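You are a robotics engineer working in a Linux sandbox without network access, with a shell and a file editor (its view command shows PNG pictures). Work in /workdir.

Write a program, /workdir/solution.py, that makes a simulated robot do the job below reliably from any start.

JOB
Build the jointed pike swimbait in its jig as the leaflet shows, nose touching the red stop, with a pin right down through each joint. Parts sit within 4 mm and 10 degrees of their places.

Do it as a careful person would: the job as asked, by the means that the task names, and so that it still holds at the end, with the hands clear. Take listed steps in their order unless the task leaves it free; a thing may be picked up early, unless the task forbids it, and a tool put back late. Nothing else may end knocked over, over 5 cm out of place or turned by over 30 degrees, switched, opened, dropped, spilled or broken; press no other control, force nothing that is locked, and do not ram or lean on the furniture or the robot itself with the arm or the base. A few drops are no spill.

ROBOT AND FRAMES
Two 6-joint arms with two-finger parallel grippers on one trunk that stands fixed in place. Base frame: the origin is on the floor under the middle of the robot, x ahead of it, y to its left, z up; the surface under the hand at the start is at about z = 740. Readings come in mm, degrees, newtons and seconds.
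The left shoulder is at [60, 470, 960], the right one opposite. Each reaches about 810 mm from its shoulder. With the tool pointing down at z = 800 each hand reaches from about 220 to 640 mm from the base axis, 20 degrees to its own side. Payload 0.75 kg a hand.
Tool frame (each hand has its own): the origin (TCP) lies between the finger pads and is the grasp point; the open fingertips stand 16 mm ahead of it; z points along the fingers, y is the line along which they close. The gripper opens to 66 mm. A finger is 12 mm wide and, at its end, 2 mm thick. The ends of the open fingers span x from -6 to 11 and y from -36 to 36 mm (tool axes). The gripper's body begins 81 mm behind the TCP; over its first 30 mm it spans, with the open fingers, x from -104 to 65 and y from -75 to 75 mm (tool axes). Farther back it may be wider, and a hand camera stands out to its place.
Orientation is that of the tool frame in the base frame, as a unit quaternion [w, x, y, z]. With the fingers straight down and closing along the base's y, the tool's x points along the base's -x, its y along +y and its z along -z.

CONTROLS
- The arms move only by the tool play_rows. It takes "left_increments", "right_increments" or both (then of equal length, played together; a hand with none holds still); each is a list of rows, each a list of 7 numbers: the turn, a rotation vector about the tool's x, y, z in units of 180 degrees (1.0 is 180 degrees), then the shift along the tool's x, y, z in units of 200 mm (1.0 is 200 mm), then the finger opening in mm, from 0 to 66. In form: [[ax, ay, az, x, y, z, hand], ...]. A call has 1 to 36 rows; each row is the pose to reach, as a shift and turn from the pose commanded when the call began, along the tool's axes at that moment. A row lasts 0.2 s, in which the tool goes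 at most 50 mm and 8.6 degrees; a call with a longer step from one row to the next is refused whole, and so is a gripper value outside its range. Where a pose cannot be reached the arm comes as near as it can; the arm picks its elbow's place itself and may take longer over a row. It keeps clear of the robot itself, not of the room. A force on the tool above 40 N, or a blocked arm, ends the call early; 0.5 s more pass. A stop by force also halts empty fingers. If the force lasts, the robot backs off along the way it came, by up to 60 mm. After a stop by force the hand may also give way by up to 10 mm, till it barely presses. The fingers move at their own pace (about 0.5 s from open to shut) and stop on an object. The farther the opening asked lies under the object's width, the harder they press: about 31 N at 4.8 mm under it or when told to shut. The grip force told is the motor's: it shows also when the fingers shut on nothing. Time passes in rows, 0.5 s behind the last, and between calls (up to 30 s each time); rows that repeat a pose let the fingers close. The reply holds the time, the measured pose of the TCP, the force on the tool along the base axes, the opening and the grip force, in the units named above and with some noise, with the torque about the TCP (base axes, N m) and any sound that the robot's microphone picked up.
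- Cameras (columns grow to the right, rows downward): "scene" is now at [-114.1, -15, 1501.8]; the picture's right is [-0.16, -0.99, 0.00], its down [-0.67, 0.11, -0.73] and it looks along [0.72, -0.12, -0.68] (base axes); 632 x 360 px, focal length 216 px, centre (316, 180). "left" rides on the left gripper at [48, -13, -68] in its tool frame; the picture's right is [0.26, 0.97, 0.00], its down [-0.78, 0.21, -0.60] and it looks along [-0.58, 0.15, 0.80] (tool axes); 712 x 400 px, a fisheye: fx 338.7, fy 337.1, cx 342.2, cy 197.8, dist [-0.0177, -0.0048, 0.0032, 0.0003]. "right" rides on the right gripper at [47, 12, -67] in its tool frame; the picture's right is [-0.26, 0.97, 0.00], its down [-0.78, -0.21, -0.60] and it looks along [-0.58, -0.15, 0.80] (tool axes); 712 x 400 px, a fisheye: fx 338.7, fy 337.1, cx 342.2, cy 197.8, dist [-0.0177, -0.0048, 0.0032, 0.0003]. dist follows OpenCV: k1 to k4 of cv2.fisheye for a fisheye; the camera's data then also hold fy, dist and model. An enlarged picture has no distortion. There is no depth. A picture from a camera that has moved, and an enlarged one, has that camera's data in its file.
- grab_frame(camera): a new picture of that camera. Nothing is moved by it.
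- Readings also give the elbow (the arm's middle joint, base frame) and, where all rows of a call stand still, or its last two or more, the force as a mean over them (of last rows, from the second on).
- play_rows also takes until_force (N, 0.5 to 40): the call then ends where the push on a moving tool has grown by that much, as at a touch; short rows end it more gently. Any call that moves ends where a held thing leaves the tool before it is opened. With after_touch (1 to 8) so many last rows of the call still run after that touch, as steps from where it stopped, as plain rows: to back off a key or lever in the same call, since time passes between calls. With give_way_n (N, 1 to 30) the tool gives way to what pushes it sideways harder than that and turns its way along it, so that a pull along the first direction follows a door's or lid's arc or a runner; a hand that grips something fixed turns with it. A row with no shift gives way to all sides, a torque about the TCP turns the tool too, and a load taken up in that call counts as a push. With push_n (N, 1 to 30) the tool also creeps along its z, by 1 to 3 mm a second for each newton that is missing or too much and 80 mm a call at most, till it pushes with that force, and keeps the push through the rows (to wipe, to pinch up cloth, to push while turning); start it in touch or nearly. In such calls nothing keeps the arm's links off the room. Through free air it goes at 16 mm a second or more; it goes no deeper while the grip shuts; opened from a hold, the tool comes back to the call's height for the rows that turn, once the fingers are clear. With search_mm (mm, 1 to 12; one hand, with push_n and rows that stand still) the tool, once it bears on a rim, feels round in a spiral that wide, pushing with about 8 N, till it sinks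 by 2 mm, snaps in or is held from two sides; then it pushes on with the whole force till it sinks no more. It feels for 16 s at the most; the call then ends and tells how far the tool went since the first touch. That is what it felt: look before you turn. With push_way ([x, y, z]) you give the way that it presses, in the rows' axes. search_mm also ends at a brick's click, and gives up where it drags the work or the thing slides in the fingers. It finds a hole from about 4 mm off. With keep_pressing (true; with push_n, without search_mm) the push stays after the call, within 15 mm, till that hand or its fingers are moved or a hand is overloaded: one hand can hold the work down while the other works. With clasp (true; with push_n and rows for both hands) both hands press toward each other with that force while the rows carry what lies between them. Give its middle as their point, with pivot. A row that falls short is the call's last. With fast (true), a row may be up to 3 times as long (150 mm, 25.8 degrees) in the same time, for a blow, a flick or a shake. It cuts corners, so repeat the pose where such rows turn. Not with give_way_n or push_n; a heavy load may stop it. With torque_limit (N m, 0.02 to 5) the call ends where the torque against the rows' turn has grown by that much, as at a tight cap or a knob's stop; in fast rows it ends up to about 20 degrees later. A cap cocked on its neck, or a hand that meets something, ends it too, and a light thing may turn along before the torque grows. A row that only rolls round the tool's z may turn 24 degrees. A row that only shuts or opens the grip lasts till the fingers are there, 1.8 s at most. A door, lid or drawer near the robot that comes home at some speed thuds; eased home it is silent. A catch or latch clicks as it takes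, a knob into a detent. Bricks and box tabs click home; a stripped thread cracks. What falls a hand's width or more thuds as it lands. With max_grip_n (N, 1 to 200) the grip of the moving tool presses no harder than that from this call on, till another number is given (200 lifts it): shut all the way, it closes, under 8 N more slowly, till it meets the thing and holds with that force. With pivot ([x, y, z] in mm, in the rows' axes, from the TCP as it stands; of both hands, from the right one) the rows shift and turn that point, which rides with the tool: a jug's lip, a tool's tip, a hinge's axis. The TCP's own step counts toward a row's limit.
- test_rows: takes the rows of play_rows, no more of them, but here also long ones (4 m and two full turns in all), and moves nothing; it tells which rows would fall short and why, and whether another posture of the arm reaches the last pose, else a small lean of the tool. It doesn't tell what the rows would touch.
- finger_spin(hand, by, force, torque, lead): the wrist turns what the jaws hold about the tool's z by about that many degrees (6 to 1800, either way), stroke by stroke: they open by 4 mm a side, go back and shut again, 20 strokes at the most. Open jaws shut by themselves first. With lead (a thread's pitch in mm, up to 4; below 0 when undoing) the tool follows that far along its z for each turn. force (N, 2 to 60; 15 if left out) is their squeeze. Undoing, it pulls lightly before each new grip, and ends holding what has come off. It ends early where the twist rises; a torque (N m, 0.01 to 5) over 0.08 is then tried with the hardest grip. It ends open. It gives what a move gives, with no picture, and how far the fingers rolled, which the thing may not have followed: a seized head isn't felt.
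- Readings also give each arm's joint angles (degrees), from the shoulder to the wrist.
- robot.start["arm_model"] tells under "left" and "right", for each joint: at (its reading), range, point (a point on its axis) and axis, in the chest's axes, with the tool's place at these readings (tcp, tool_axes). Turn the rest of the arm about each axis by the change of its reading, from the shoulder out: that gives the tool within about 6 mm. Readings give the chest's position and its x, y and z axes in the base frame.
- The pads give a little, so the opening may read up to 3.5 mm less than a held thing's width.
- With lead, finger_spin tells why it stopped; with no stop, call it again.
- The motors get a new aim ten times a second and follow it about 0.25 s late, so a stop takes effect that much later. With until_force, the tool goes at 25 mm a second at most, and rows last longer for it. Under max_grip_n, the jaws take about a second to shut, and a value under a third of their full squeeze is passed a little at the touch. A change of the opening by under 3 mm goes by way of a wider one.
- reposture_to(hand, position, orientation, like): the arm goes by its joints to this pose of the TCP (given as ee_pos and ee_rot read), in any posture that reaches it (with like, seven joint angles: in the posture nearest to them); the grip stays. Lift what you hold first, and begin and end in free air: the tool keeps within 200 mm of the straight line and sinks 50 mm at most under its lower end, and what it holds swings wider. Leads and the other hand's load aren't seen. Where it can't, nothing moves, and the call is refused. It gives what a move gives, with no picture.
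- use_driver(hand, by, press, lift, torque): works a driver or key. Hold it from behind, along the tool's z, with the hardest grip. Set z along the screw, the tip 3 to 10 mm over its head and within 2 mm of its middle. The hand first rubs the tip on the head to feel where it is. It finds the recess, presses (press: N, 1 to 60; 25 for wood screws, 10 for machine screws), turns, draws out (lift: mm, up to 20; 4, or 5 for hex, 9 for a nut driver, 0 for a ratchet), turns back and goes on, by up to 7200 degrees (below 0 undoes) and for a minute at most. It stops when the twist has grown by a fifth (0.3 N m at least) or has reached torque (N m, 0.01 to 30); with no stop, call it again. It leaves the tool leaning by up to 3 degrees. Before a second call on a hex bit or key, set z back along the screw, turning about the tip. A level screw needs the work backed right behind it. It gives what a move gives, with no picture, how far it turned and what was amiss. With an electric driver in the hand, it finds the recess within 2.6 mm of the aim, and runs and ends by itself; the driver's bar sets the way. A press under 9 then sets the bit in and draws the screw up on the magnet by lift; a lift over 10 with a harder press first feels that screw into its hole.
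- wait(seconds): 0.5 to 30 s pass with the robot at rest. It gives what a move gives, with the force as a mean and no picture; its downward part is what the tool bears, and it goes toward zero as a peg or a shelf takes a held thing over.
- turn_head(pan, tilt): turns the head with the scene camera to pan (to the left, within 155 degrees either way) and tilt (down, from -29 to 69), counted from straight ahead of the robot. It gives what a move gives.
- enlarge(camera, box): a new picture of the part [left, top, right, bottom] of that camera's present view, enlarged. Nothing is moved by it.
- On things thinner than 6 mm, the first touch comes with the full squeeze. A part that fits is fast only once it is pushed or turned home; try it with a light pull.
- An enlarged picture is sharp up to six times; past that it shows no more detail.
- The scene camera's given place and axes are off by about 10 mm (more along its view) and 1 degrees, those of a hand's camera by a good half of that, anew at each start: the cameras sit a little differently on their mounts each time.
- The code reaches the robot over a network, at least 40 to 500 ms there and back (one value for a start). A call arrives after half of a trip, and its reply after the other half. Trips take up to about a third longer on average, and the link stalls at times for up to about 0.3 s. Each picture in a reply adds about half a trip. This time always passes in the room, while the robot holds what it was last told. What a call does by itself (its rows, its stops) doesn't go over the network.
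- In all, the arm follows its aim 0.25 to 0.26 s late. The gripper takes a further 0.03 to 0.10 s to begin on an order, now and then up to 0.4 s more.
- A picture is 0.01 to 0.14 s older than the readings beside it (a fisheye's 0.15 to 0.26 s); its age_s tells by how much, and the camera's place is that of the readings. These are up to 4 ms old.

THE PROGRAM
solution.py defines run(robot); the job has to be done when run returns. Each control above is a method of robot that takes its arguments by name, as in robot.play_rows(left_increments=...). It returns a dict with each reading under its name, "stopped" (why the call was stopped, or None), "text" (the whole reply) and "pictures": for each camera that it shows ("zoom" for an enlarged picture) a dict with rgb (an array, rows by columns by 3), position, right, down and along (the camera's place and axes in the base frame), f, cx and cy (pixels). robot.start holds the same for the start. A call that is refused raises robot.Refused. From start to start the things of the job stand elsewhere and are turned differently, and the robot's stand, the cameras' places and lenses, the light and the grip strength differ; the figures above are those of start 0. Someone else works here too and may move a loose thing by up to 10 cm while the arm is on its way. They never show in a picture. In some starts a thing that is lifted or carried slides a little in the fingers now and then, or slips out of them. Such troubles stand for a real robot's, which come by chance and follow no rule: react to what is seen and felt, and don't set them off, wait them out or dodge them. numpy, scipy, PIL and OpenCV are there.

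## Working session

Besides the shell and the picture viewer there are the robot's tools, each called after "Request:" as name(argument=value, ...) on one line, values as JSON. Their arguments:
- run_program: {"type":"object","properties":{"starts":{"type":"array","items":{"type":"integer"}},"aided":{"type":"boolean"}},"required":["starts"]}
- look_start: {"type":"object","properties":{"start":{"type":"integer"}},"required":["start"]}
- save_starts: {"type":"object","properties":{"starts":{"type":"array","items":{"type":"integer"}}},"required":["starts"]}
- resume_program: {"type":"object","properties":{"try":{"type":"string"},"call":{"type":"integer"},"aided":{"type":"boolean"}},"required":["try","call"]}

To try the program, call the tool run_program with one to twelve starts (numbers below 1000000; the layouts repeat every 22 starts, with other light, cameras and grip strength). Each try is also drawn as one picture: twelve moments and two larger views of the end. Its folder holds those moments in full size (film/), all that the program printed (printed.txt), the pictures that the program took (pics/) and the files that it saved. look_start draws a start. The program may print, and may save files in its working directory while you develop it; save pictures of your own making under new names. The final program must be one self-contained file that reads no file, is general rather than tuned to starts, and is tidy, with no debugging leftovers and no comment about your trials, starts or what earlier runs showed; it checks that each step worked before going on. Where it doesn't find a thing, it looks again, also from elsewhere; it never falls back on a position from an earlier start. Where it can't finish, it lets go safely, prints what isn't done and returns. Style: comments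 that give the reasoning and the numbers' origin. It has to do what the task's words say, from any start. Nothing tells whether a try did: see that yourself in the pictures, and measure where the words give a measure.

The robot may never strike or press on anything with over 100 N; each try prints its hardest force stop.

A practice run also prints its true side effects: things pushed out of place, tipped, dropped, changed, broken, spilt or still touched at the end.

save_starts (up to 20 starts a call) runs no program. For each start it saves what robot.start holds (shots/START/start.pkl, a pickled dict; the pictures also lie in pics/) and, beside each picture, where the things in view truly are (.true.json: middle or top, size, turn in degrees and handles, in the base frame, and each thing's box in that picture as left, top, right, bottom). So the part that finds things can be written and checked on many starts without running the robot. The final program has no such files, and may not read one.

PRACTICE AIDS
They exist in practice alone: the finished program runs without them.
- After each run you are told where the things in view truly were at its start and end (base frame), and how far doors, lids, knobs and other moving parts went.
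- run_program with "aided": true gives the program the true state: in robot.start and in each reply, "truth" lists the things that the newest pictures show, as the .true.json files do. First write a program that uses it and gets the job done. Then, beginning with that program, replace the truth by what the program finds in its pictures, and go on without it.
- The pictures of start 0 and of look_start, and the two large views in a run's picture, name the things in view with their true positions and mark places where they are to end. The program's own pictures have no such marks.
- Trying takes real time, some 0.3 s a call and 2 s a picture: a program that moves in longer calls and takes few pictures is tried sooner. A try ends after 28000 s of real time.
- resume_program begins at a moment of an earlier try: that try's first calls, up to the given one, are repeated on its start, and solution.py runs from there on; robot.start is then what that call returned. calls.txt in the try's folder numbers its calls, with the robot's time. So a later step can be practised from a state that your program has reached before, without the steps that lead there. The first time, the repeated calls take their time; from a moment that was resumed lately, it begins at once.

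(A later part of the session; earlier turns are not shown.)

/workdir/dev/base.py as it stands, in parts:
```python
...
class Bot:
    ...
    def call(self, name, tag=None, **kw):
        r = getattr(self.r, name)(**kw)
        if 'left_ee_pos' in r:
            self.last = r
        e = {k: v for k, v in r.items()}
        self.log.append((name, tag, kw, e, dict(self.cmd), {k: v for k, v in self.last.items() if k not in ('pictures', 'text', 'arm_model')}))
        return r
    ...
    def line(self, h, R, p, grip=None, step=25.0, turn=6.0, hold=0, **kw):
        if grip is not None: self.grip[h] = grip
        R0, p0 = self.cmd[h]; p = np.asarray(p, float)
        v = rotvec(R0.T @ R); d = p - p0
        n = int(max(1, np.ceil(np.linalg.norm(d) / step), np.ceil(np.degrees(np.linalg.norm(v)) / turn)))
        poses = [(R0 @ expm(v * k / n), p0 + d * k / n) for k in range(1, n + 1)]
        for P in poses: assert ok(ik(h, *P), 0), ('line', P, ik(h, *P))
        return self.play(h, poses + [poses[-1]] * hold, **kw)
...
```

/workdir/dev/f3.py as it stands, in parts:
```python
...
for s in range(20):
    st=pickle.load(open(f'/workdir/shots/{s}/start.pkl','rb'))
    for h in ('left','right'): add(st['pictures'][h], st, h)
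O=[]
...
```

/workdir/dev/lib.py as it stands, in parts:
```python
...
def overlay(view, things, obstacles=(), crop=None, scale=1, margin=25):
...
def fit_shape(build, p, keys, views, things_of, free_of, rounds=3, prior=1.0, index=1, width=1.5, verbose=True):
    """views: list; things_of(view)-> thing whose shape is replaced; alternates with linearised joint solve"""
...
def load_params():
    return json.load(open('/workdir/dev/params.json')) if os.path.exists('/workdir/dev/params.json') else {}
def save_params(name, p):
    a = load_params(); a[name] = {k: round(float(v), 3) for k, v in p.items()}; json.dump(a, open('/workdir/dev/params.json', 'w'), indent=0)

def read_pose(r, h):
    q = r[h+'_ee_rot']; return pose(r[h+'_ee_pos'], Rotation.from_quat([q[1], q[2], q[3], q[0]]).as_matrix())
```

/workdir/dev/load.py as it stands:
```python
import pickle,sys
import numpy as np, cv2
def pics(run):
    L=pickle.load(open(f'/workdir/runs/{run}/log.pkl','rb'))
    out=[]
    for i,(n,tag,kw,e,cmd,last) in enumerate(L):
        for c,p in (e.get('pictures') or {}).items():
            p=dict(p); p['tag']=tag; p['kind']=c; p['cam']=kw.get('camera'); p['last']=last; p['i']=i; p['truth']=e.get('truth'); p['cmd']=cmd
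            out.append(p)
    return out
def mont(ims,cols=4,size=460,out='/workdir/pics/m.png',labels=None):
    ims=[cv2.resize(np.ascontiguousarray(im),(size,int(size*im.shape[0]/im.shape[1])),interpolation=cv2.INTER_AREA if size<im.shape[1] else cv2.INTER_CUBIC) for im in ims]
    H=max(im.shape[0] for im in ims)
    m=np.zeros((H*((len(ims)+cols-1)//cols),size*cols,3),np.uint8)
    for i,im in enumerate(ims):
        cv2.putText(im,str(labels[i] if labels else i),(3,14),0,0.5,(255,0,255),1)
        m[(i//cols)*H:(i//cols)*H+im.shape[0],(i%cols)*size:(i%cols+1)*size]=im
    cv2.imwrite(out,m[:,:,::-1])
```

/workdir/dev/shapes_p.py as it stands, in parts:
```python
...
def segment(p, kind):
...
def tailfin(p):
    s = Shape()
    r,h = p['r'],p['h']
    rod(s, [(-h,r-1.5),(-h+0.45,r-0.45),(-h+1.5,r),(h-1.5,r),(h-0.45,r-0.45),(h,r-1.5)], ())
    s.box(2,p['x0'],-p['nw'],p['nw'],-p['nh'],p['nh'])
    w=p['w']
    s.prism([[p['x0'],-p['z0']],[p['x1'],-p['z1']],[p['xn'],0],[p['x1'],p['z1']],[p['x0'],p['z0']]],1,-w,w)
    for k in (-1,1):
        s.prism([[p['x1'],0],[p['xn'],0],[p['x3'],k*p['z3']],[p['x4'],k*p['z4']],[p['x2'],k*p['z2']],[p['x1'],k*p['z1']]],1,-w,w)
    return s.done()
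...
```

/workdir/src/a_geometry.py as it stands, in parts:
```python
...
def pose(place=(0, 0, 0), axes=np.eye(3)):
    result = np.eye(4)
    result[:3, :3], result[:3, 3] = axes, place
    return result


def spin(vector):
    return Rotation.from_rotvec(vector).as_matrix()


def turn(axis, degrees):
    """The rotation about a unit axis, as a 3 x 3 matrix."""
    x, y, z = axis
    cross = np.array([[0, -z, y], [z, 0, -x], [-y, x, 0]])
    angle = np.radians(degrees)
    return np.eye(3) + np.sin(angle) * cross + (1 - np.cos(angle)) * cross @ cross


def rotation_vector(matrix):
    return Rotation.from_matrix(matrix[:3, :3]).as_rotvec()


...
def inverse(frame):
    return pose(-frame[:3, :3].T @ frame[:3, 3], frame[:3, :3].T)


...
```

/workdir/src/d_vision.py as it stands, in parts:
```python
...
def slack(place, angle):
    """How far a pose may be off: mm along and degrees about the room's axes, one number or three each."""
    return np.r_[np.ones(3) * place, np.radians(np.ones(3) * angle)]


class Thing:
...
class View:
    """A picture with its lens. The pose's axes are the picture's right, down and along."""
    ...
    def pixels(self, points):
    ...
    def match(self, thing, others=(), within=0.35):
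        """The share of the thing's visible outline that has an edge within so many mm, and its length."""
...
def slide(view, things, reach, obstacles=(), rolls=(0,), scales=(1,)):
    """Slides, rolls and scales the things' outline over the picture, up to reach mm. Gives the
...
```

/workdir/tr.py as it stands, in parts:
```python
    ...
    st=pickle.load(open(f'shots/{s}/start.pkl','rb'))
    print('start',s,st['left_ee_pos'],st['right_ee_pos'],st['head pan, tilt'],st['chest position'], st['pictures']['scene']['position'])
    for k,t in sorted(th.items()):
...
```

View /workdir/pics/m.png

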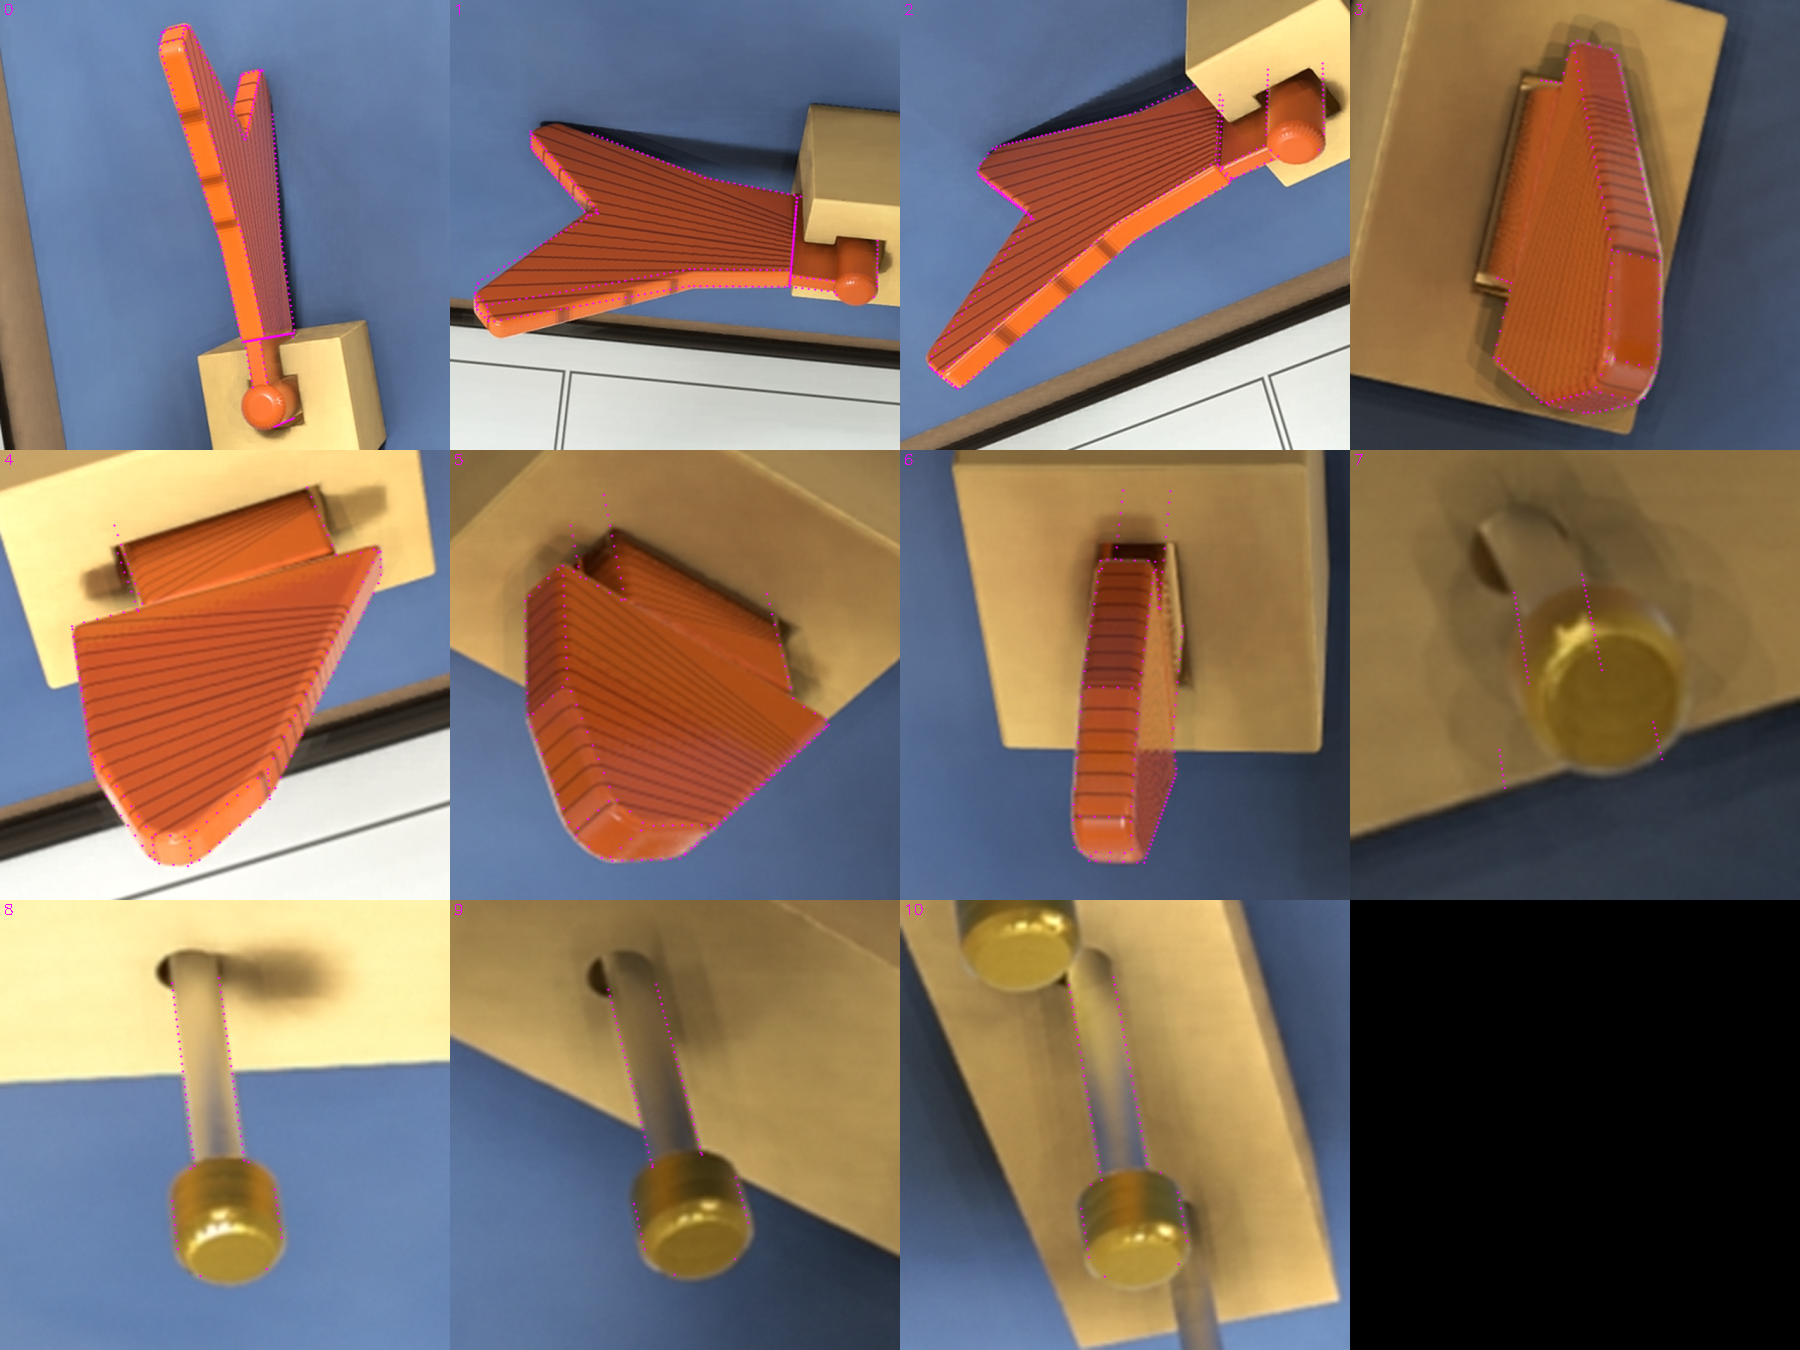

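View /workdir/pics/m1.png

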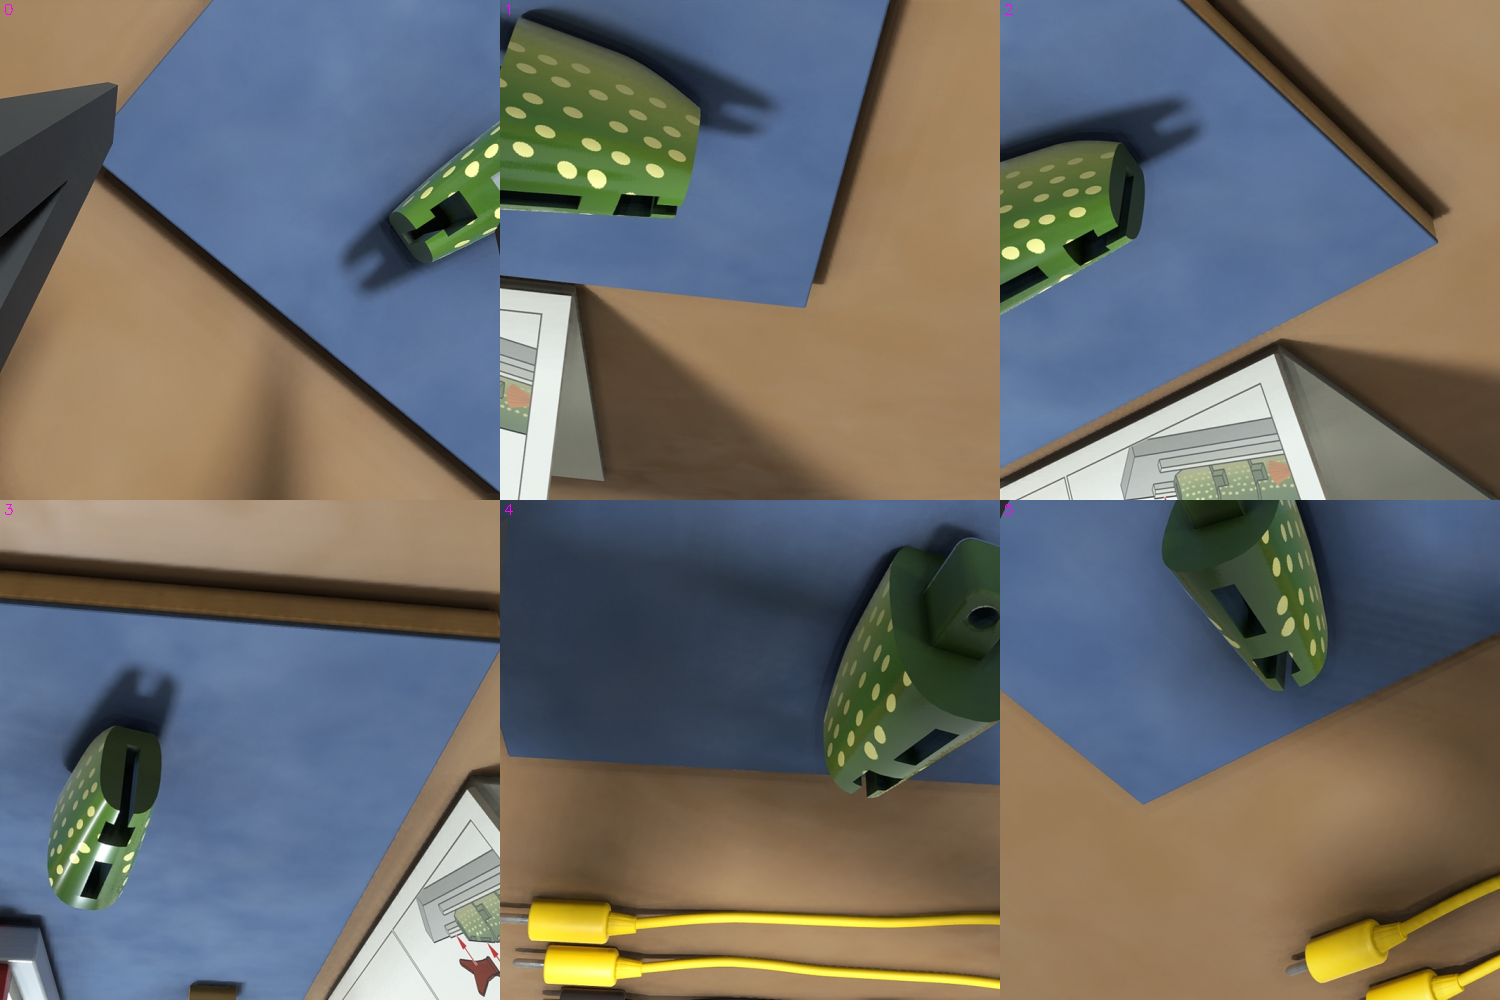

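```bash
cd /workdir && sed -i 's/(h-0.45,r-0.45),(h,r-1.5)\], ())/(h-0.45,r-0.45),(h,r-1.5)], (1,4))/; s/rod(s,\[(-p\[.h.\],r-0.7),(-p\[.h.\]+0.7,r),(-0.7,r),(0,r-0.7)\],())/rod(s,[(-p["h"],r-0.2),(-p["h"]+0.5,r),(-0.5,r),(0,r-0.2)])/' dev/shapes_p.py && cat > dev/f8.py <<'E'
exec(open('/workdir/dev/lib.py').read())
P = pics('005_start0'); A=load_params()
p=dict(x0=15,a0=12.5,t0=42,b0=-2.3,x1=36,a1=10.8,t1=39,b1=-1.5,x2=56,a2=7,t2=33,b2=7,n=2.7,tw=5.2,tx=0,tr=1.2,tz0=13,tz1=27,hx=5.3,hr=2.65,dx0=21,dx1=36,dw=2.5,dz=26,sx0=44,sx1=52,sw=4,sz=11,lw=1.8)
p.update(A.get('tail',{}))
sh=segment(p,'tail'); R=turn(Z,73); T=pose(np.array([554,325,751])-R@[28,0,0],R)
V=[]
for i in range(18,24):
    v=View(P[i]); tool=read_pose(P[i]['last'],'left'); mount=inverse(tool)@v.pose; mount[:3,3]=[49.2,-16.73,-69.8]
    tool=pose(tool[:3,3]+[-2.5,-3,-0.5],spin(np.radians([-3,-0.4,3.6]))@tool[:3,:3]); v.pose=tool@mount
    t=Thing(sh,T.copy()); m,sc=slide(v,[t],15,rolls=(-6,-3,0,3,6),scales=(0.95,1,1.05)); t.pose=m@t.pose
    fit([v],[t],{t:slack(5,2)},3); v.t=t; V.append(v)
if len(sys.argv)>1:
  keys=[k for k in p if k not in ('tx','tr','x1','x2','x0','tw','tz0','tz1','hx','hr','dz','n')]
  for index,rounds in ((3,3),(2,4),(1,4),(0,3)):
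    p = fit_shape(lambda q: segment(q,'tail'), p, keys, V, lambda v:(v.t,[]), lambda v:{v.t:slack(3,1)}, rounds=rounds, index=index, prior=2, verbose=False)
  save_params('tail',p)
for v in V: print(np.round(v.match(v.t),2), v.t.centre, np.degrees(rotation_vector(v.t.pose@inverse(T))))
mont([overlay(v,[v.t],crop=True) for v in V],3,560)
E
python3 dev/f8.py 1
```

```text
{'a0': (12.16, 0.39), 't0': (41.76, 0.69), 'b0': (-1.68, 1.18), 'a1': (9.6, 0.59), 't1': (37.81, 0.61), 'b1': (-1.94, 1.46), 'a2': (7.32, 0.34), 't2': (32.72, 0.75), 'b2': (8.17, 1.03), 'dx0': (20.63, 0.95), 'dx1': (35.91, 0.66), 'dw': (2.14, 0.24), 'sx0': (43.85, 0.53), 'sx1': (51.3, 0.58), 'sw': (4.01, 0.28), 'sz': (9.49, 1.31), 'lw': (1.69, 0.26)}
{'a0': (12.14, 0.21), 't0': (42.39, 0.42), 'b0': (-1.99, 0.7), 'a1': (10.11, 0.26), 't1': (37.72, 0.45), 'b1': (-2.31, 0.82), 'a2': (7.68, 0.18), 't2': (32.46, 0.49), 'b2': (6.86, 0.63), 'dx0': (20.79, 0.52), 'dx1': (36.13, 0.33), 'dw': (2.45, 0.13), 'sx0': (43.87, 0.29), 'sx1': (51.2, 0.29), 'sw': (3.73, 0.15), 'sz': (8.75, 0.41), 'lw': (1.31, 0.14)}
{'a0': (12.39, 0.12), 't0': (42.48, 0.24), 'b0': (-2.64, 0.45), 'a1': (10.46, 0.13), 't1': (37.68, 0.29), 'b1': (-3.65, 0.58), 'a2': (7.9, 0.1), 't2': (32.59, 0.38), 'b2': (5.98, 0.43), 'dx0': (20.71, 0.27), 'dx1': (36.01, 0.18), 'dw': (2.41, 0.07), 'sx0': (43.35, 0.14), 'sx1': (50.82, 0.15), 'sw': (3.84, 0.07), 'sz': (8.61, 0.57), 'lw': (1.74, 0.07)}
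{'a0': (12.51, 0.06), 't0': (42.73, 0.12), 'b0': (-2.68, 0.22), 'a1': (10.81, 0.06), 't1': (37.71, 0.15), 'b1': (-3.55, 0.34), 'a2': (7.99, 0.05), 't2': (32.56, 0.19), 'b2': (5.44, 0.21), 'dx0': (20.63, 0.14), 'dx1': (36.06, 0.06), 'dw': (2.36, 0.03), 'sx0': (43.3, 0.07), 'sx1': (50.9, 0.08), 'sw': (3.86, 0.04), 'sz': (8.69, 0.28), 'lw': (1.78, 0.04)}
[  0.87 192.  ] [547.81 312.84 771.64] [-2.25  0.21 -1.32]
[  0.81 237.  ] [548.12 322.25 770.05] [-0.67  2.94 -2.82]
[  0.84 268.  ] [549.01 321.82 773.17] [-1.06  1.5  -0.28]
[  0.84 379.  ] [548.18 316.59 774.65] [-2.28  0.58 -0.16]
[  0.83 382.  ] [550.45 325.08 774.26] [0.29 1.69 0.79]
[  0.88 303.  ] [550.79 323.28 769.96] [0.06 1.11 0.28]
```

View /workdir/pics/m.png

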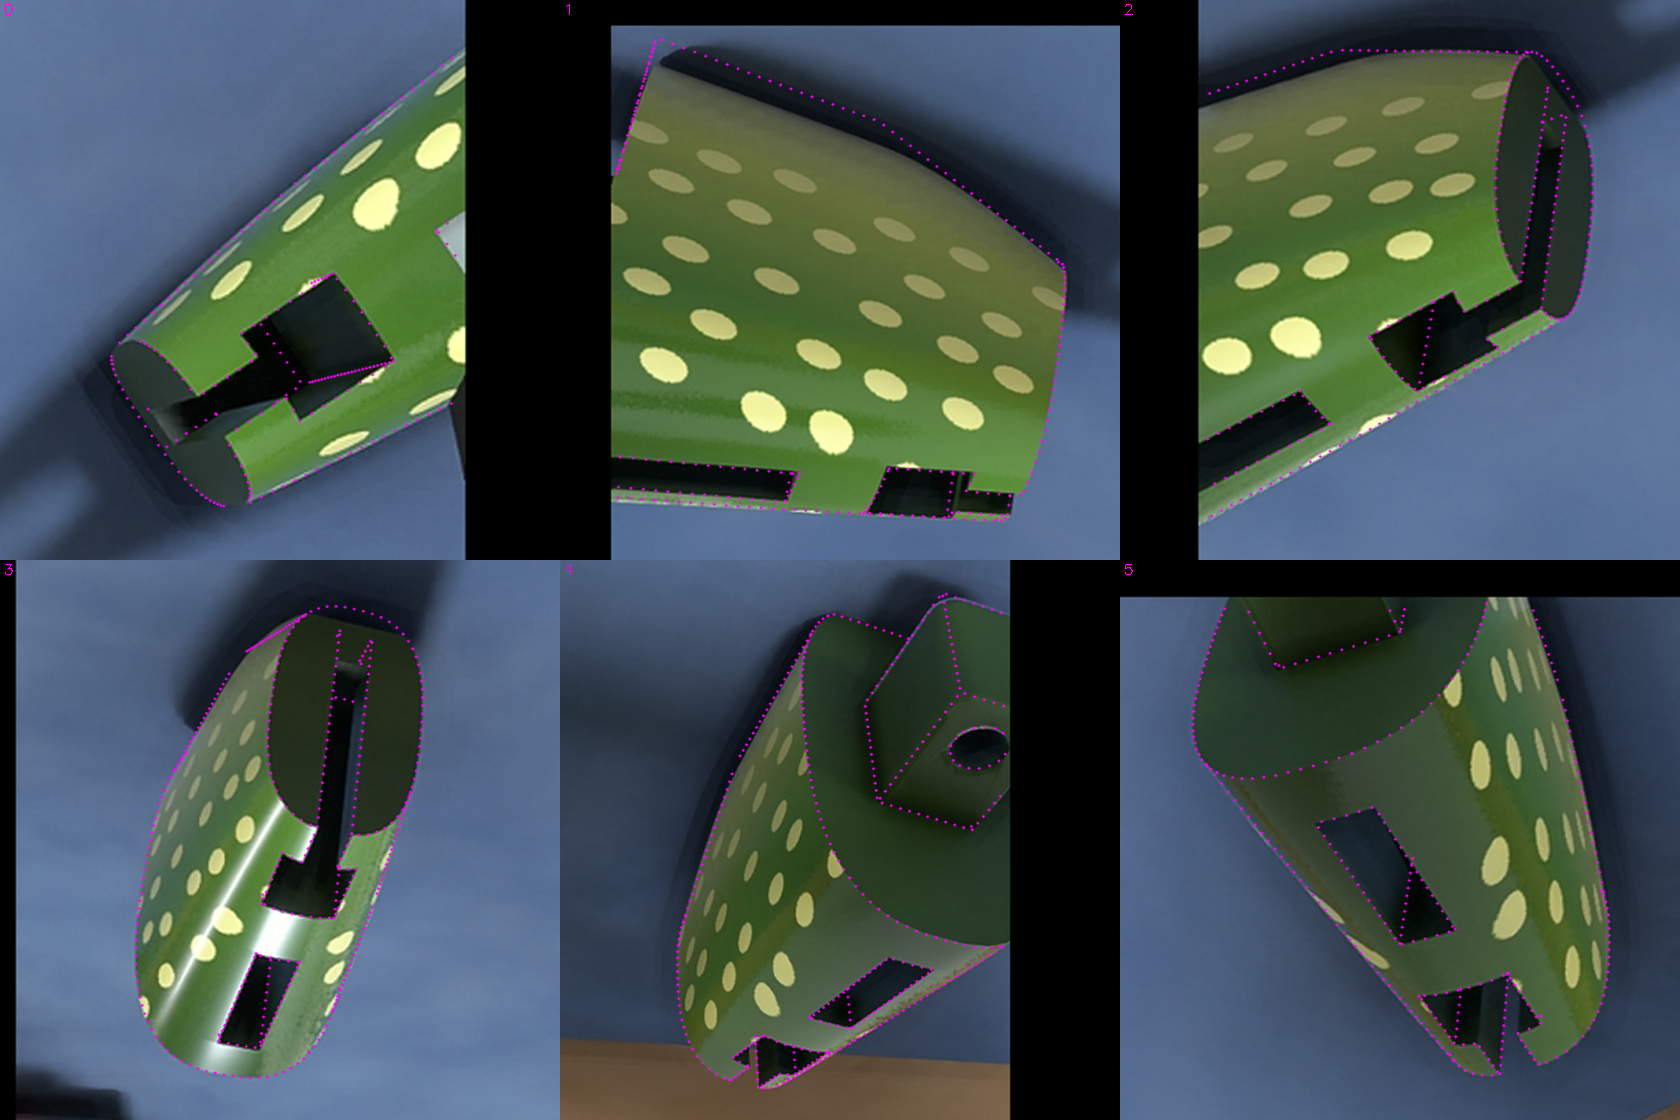

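```bash
cd /workdir && cat > /tmp/a.py <<'E'
exec(open('/workdir/dev/lib.py').read())
ims=[]
for s in range(20):
    st=pickle.load(open(f'shots/{s}/start.pkl','rb'))
    print(s,np.round(st['left_ee_pos']),np.round(st['left_joint angles']),np.round(st['right_ee_pos']),np.round(st['right_joint angles']),st['head pan, tilt'])
    if s in (0,4,8,7,12,3):
        v=View(st['pictures']['scene'])
        xs=np.arange(900,200,-1.);ys=np.arange(700,-700,-1.)
        G=np.stack(np.broadcast_arrays(xs[:,None],ys[None,:],740.),-1)
        im=cv2.remap(v.rgb,v.pixels(G).astype(np.float32),None,cv2.INTER_CUBIC)
        for y in range(-600,700,100): cv2.line(im,(700-y,0),(700-y,700),(255,255,0),1); cv2.putText(im,str(y),(700-y,690),0,0.7,(255,0,0),2)
        for x in range(300,900,100): cv2.line(im,(0,900-x),(1400,900-x),(255,255,0),1); cv2.putText(im,str(x),(0,900-x),0,0.7,(255,0,0),2)
        ims.append(im)
print(list(st.keys()))
mont(ims,2,900,labels=[0,3,4,7,8,12])
E
python3 /tmp/a.py
```

```text
0 [ 316.  161. 1060.] [50.  9.  0. 78.  0. 94. 50.] [ 335. -110. 1004.] [53. 20.  0. 73.  0. 88. 52.] [-9.2, 42.8]
1 [ 334.  116. 1038.] [52. 19.  0. 69.  0. 94. 52.] [ 389. -240. 1049.] [35.  9.  0. 81.  0. 92. 35.] [24.5, 59.0]
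2 [ 374.  186. 1018.] [42. 14.  0. 80.  0. 88. 42.] [ 371. -191. 1015.] [42. 13.  0. 82.  0. 86. 42.] [18.4, 54.4]
3 [ 328.  131. 1016.] [52. 16.  0. 78.  0. 88. 51.] [ 363. -207. 1034.] [41.  9.  0. 84.  0. 89. 41.] [-12.0, 55.1]
4 [ 326.  135. 1033.] [52. 14.  0. 76.  0. 91. 51.] [ 334. -112.  989.] [53. 20.  0. 77.  0. 85. 52.] [7.9, 60.8]
5 [ 338.  100. 1016.] [53. 22.  0. 68.  0. 91. 53.] [ 304. -182. 1071.] [50.  4.  0. 83.  0. 94. 50.] [-3.4, 58.1]
6 [ 344.   79. 1007.] [54. 27.  0. 62.  0. 92. 54.] [ 404. -229.  998.] [35. 13.  0. 84.  0. 84. 35.] [0.6, 40.7]
7 [ 343.   85. 1028.] [54. 26.  0. 60.  0. 96. 53.] [ 305. -739. 1078.] [-48.   2.   0.  84.  -0.  95. -48.] [-3.7, 42.7]
8 [348.  59. 964.] [55. 31.  0. 63.  0. 87. 55.] [ 363. -253. 1035.] [36.  4.  0. 90.  0. 87. 35.] [10.2, 54.0]
9 [ 347.   67. 1030.] [55. 30.  0. 52.  0. 99. 54.] [ 375. -269. 1058.] [32.  4.  0. 86.  0. 92. 32.] [-2.2, 47.1]
10 [327. 134. 989.] [52. 15.  0. 83.  0. 82. 51.] [ 366. -201. 1031.] [41. 10.  0. 82.  0. 89. 41.] [0.2, 55.3]
11 [ 318.  155. 1058.] [51. 10.  0. 77.  0. 94. 50.] [ 269. -106. 1082.] [ 60.  13.   0.  68.   0. 100.  60.] [-4.6, 52.8]
12 [ 332.  123. 1053.] [52. 17.  0. 68.  0. 96. 52.] [ 266. -112. 1081.] [60. 12.  0. 71.  0. 99. 60.] [11.3, 57.0]
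13 [ 270.  107. 1066.] [60. 13.  0. 72.  0. 96. 60.] [ 305. -179. 1064.] [50.  5.  0. 84.  0. 93. 50.] [-10.3, 54.5]
14 [ 327.  136. 1006.] [51. 15.  0. 81.  0. 86. 51.] [ 327. -133. 1030.] [52. 15.  0. 76.  0. 90. 51.] [4.1, 44.4]
15 [ 314.  163. 1054.] [50.  8.  0. 81.  0. 92. 50.] [ 272.  -96. 1085.] [ 60.  16.   0.  64.   0. 101.  60.] [3.4, 52.9]
16 [370. 194. 991.] [42. 12.  0. 87.  0. 82. 41.] [ 331. -711. 1058.] [-42.   2.   0.  88.  -0.  92. -41.] [11.8, 56.3]
17 [ 277.   84. 1048.] [61. 18.  0. 68.  0. 95. 60.] [ 265. -116. 1074.] [60. 11.  0. 74.  0. 97. 60.] [-1.4, 40.2]
18 [ 332.  122. 1039.] [52. 18.  0. 71.  0. 93. 52.] [ 320. -151. 1031.] [51. 11.  0. 81.  0. 89. 51.] [-12.2, 53.1]
19 [ 332.  122. 1020.] [52. 17.  0. 74.  0. 90. 52.] [ 275.  -89. 1073.] [ 61.  17.   0.  65.   0. 100.  60.] [-1.5, 42.7]
['stopped', 'text', 'time', 'left_ee_pos', 'left_ee_rot', 'left_wrist_force', 'left_torque', 'left_width', 'left_grasp_force', 'left_joint angles', 'left_elbow', 'right_ee_pos', 'right_ee_rot', 'right_wrist_force', 'right_torque', 'right_width', 'right_grasp_force', 'right_joint angles', 'right_elbow', 'chest position', 'chest axes', 'head pan, tilt', 'pictures', 'arm_model']
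```

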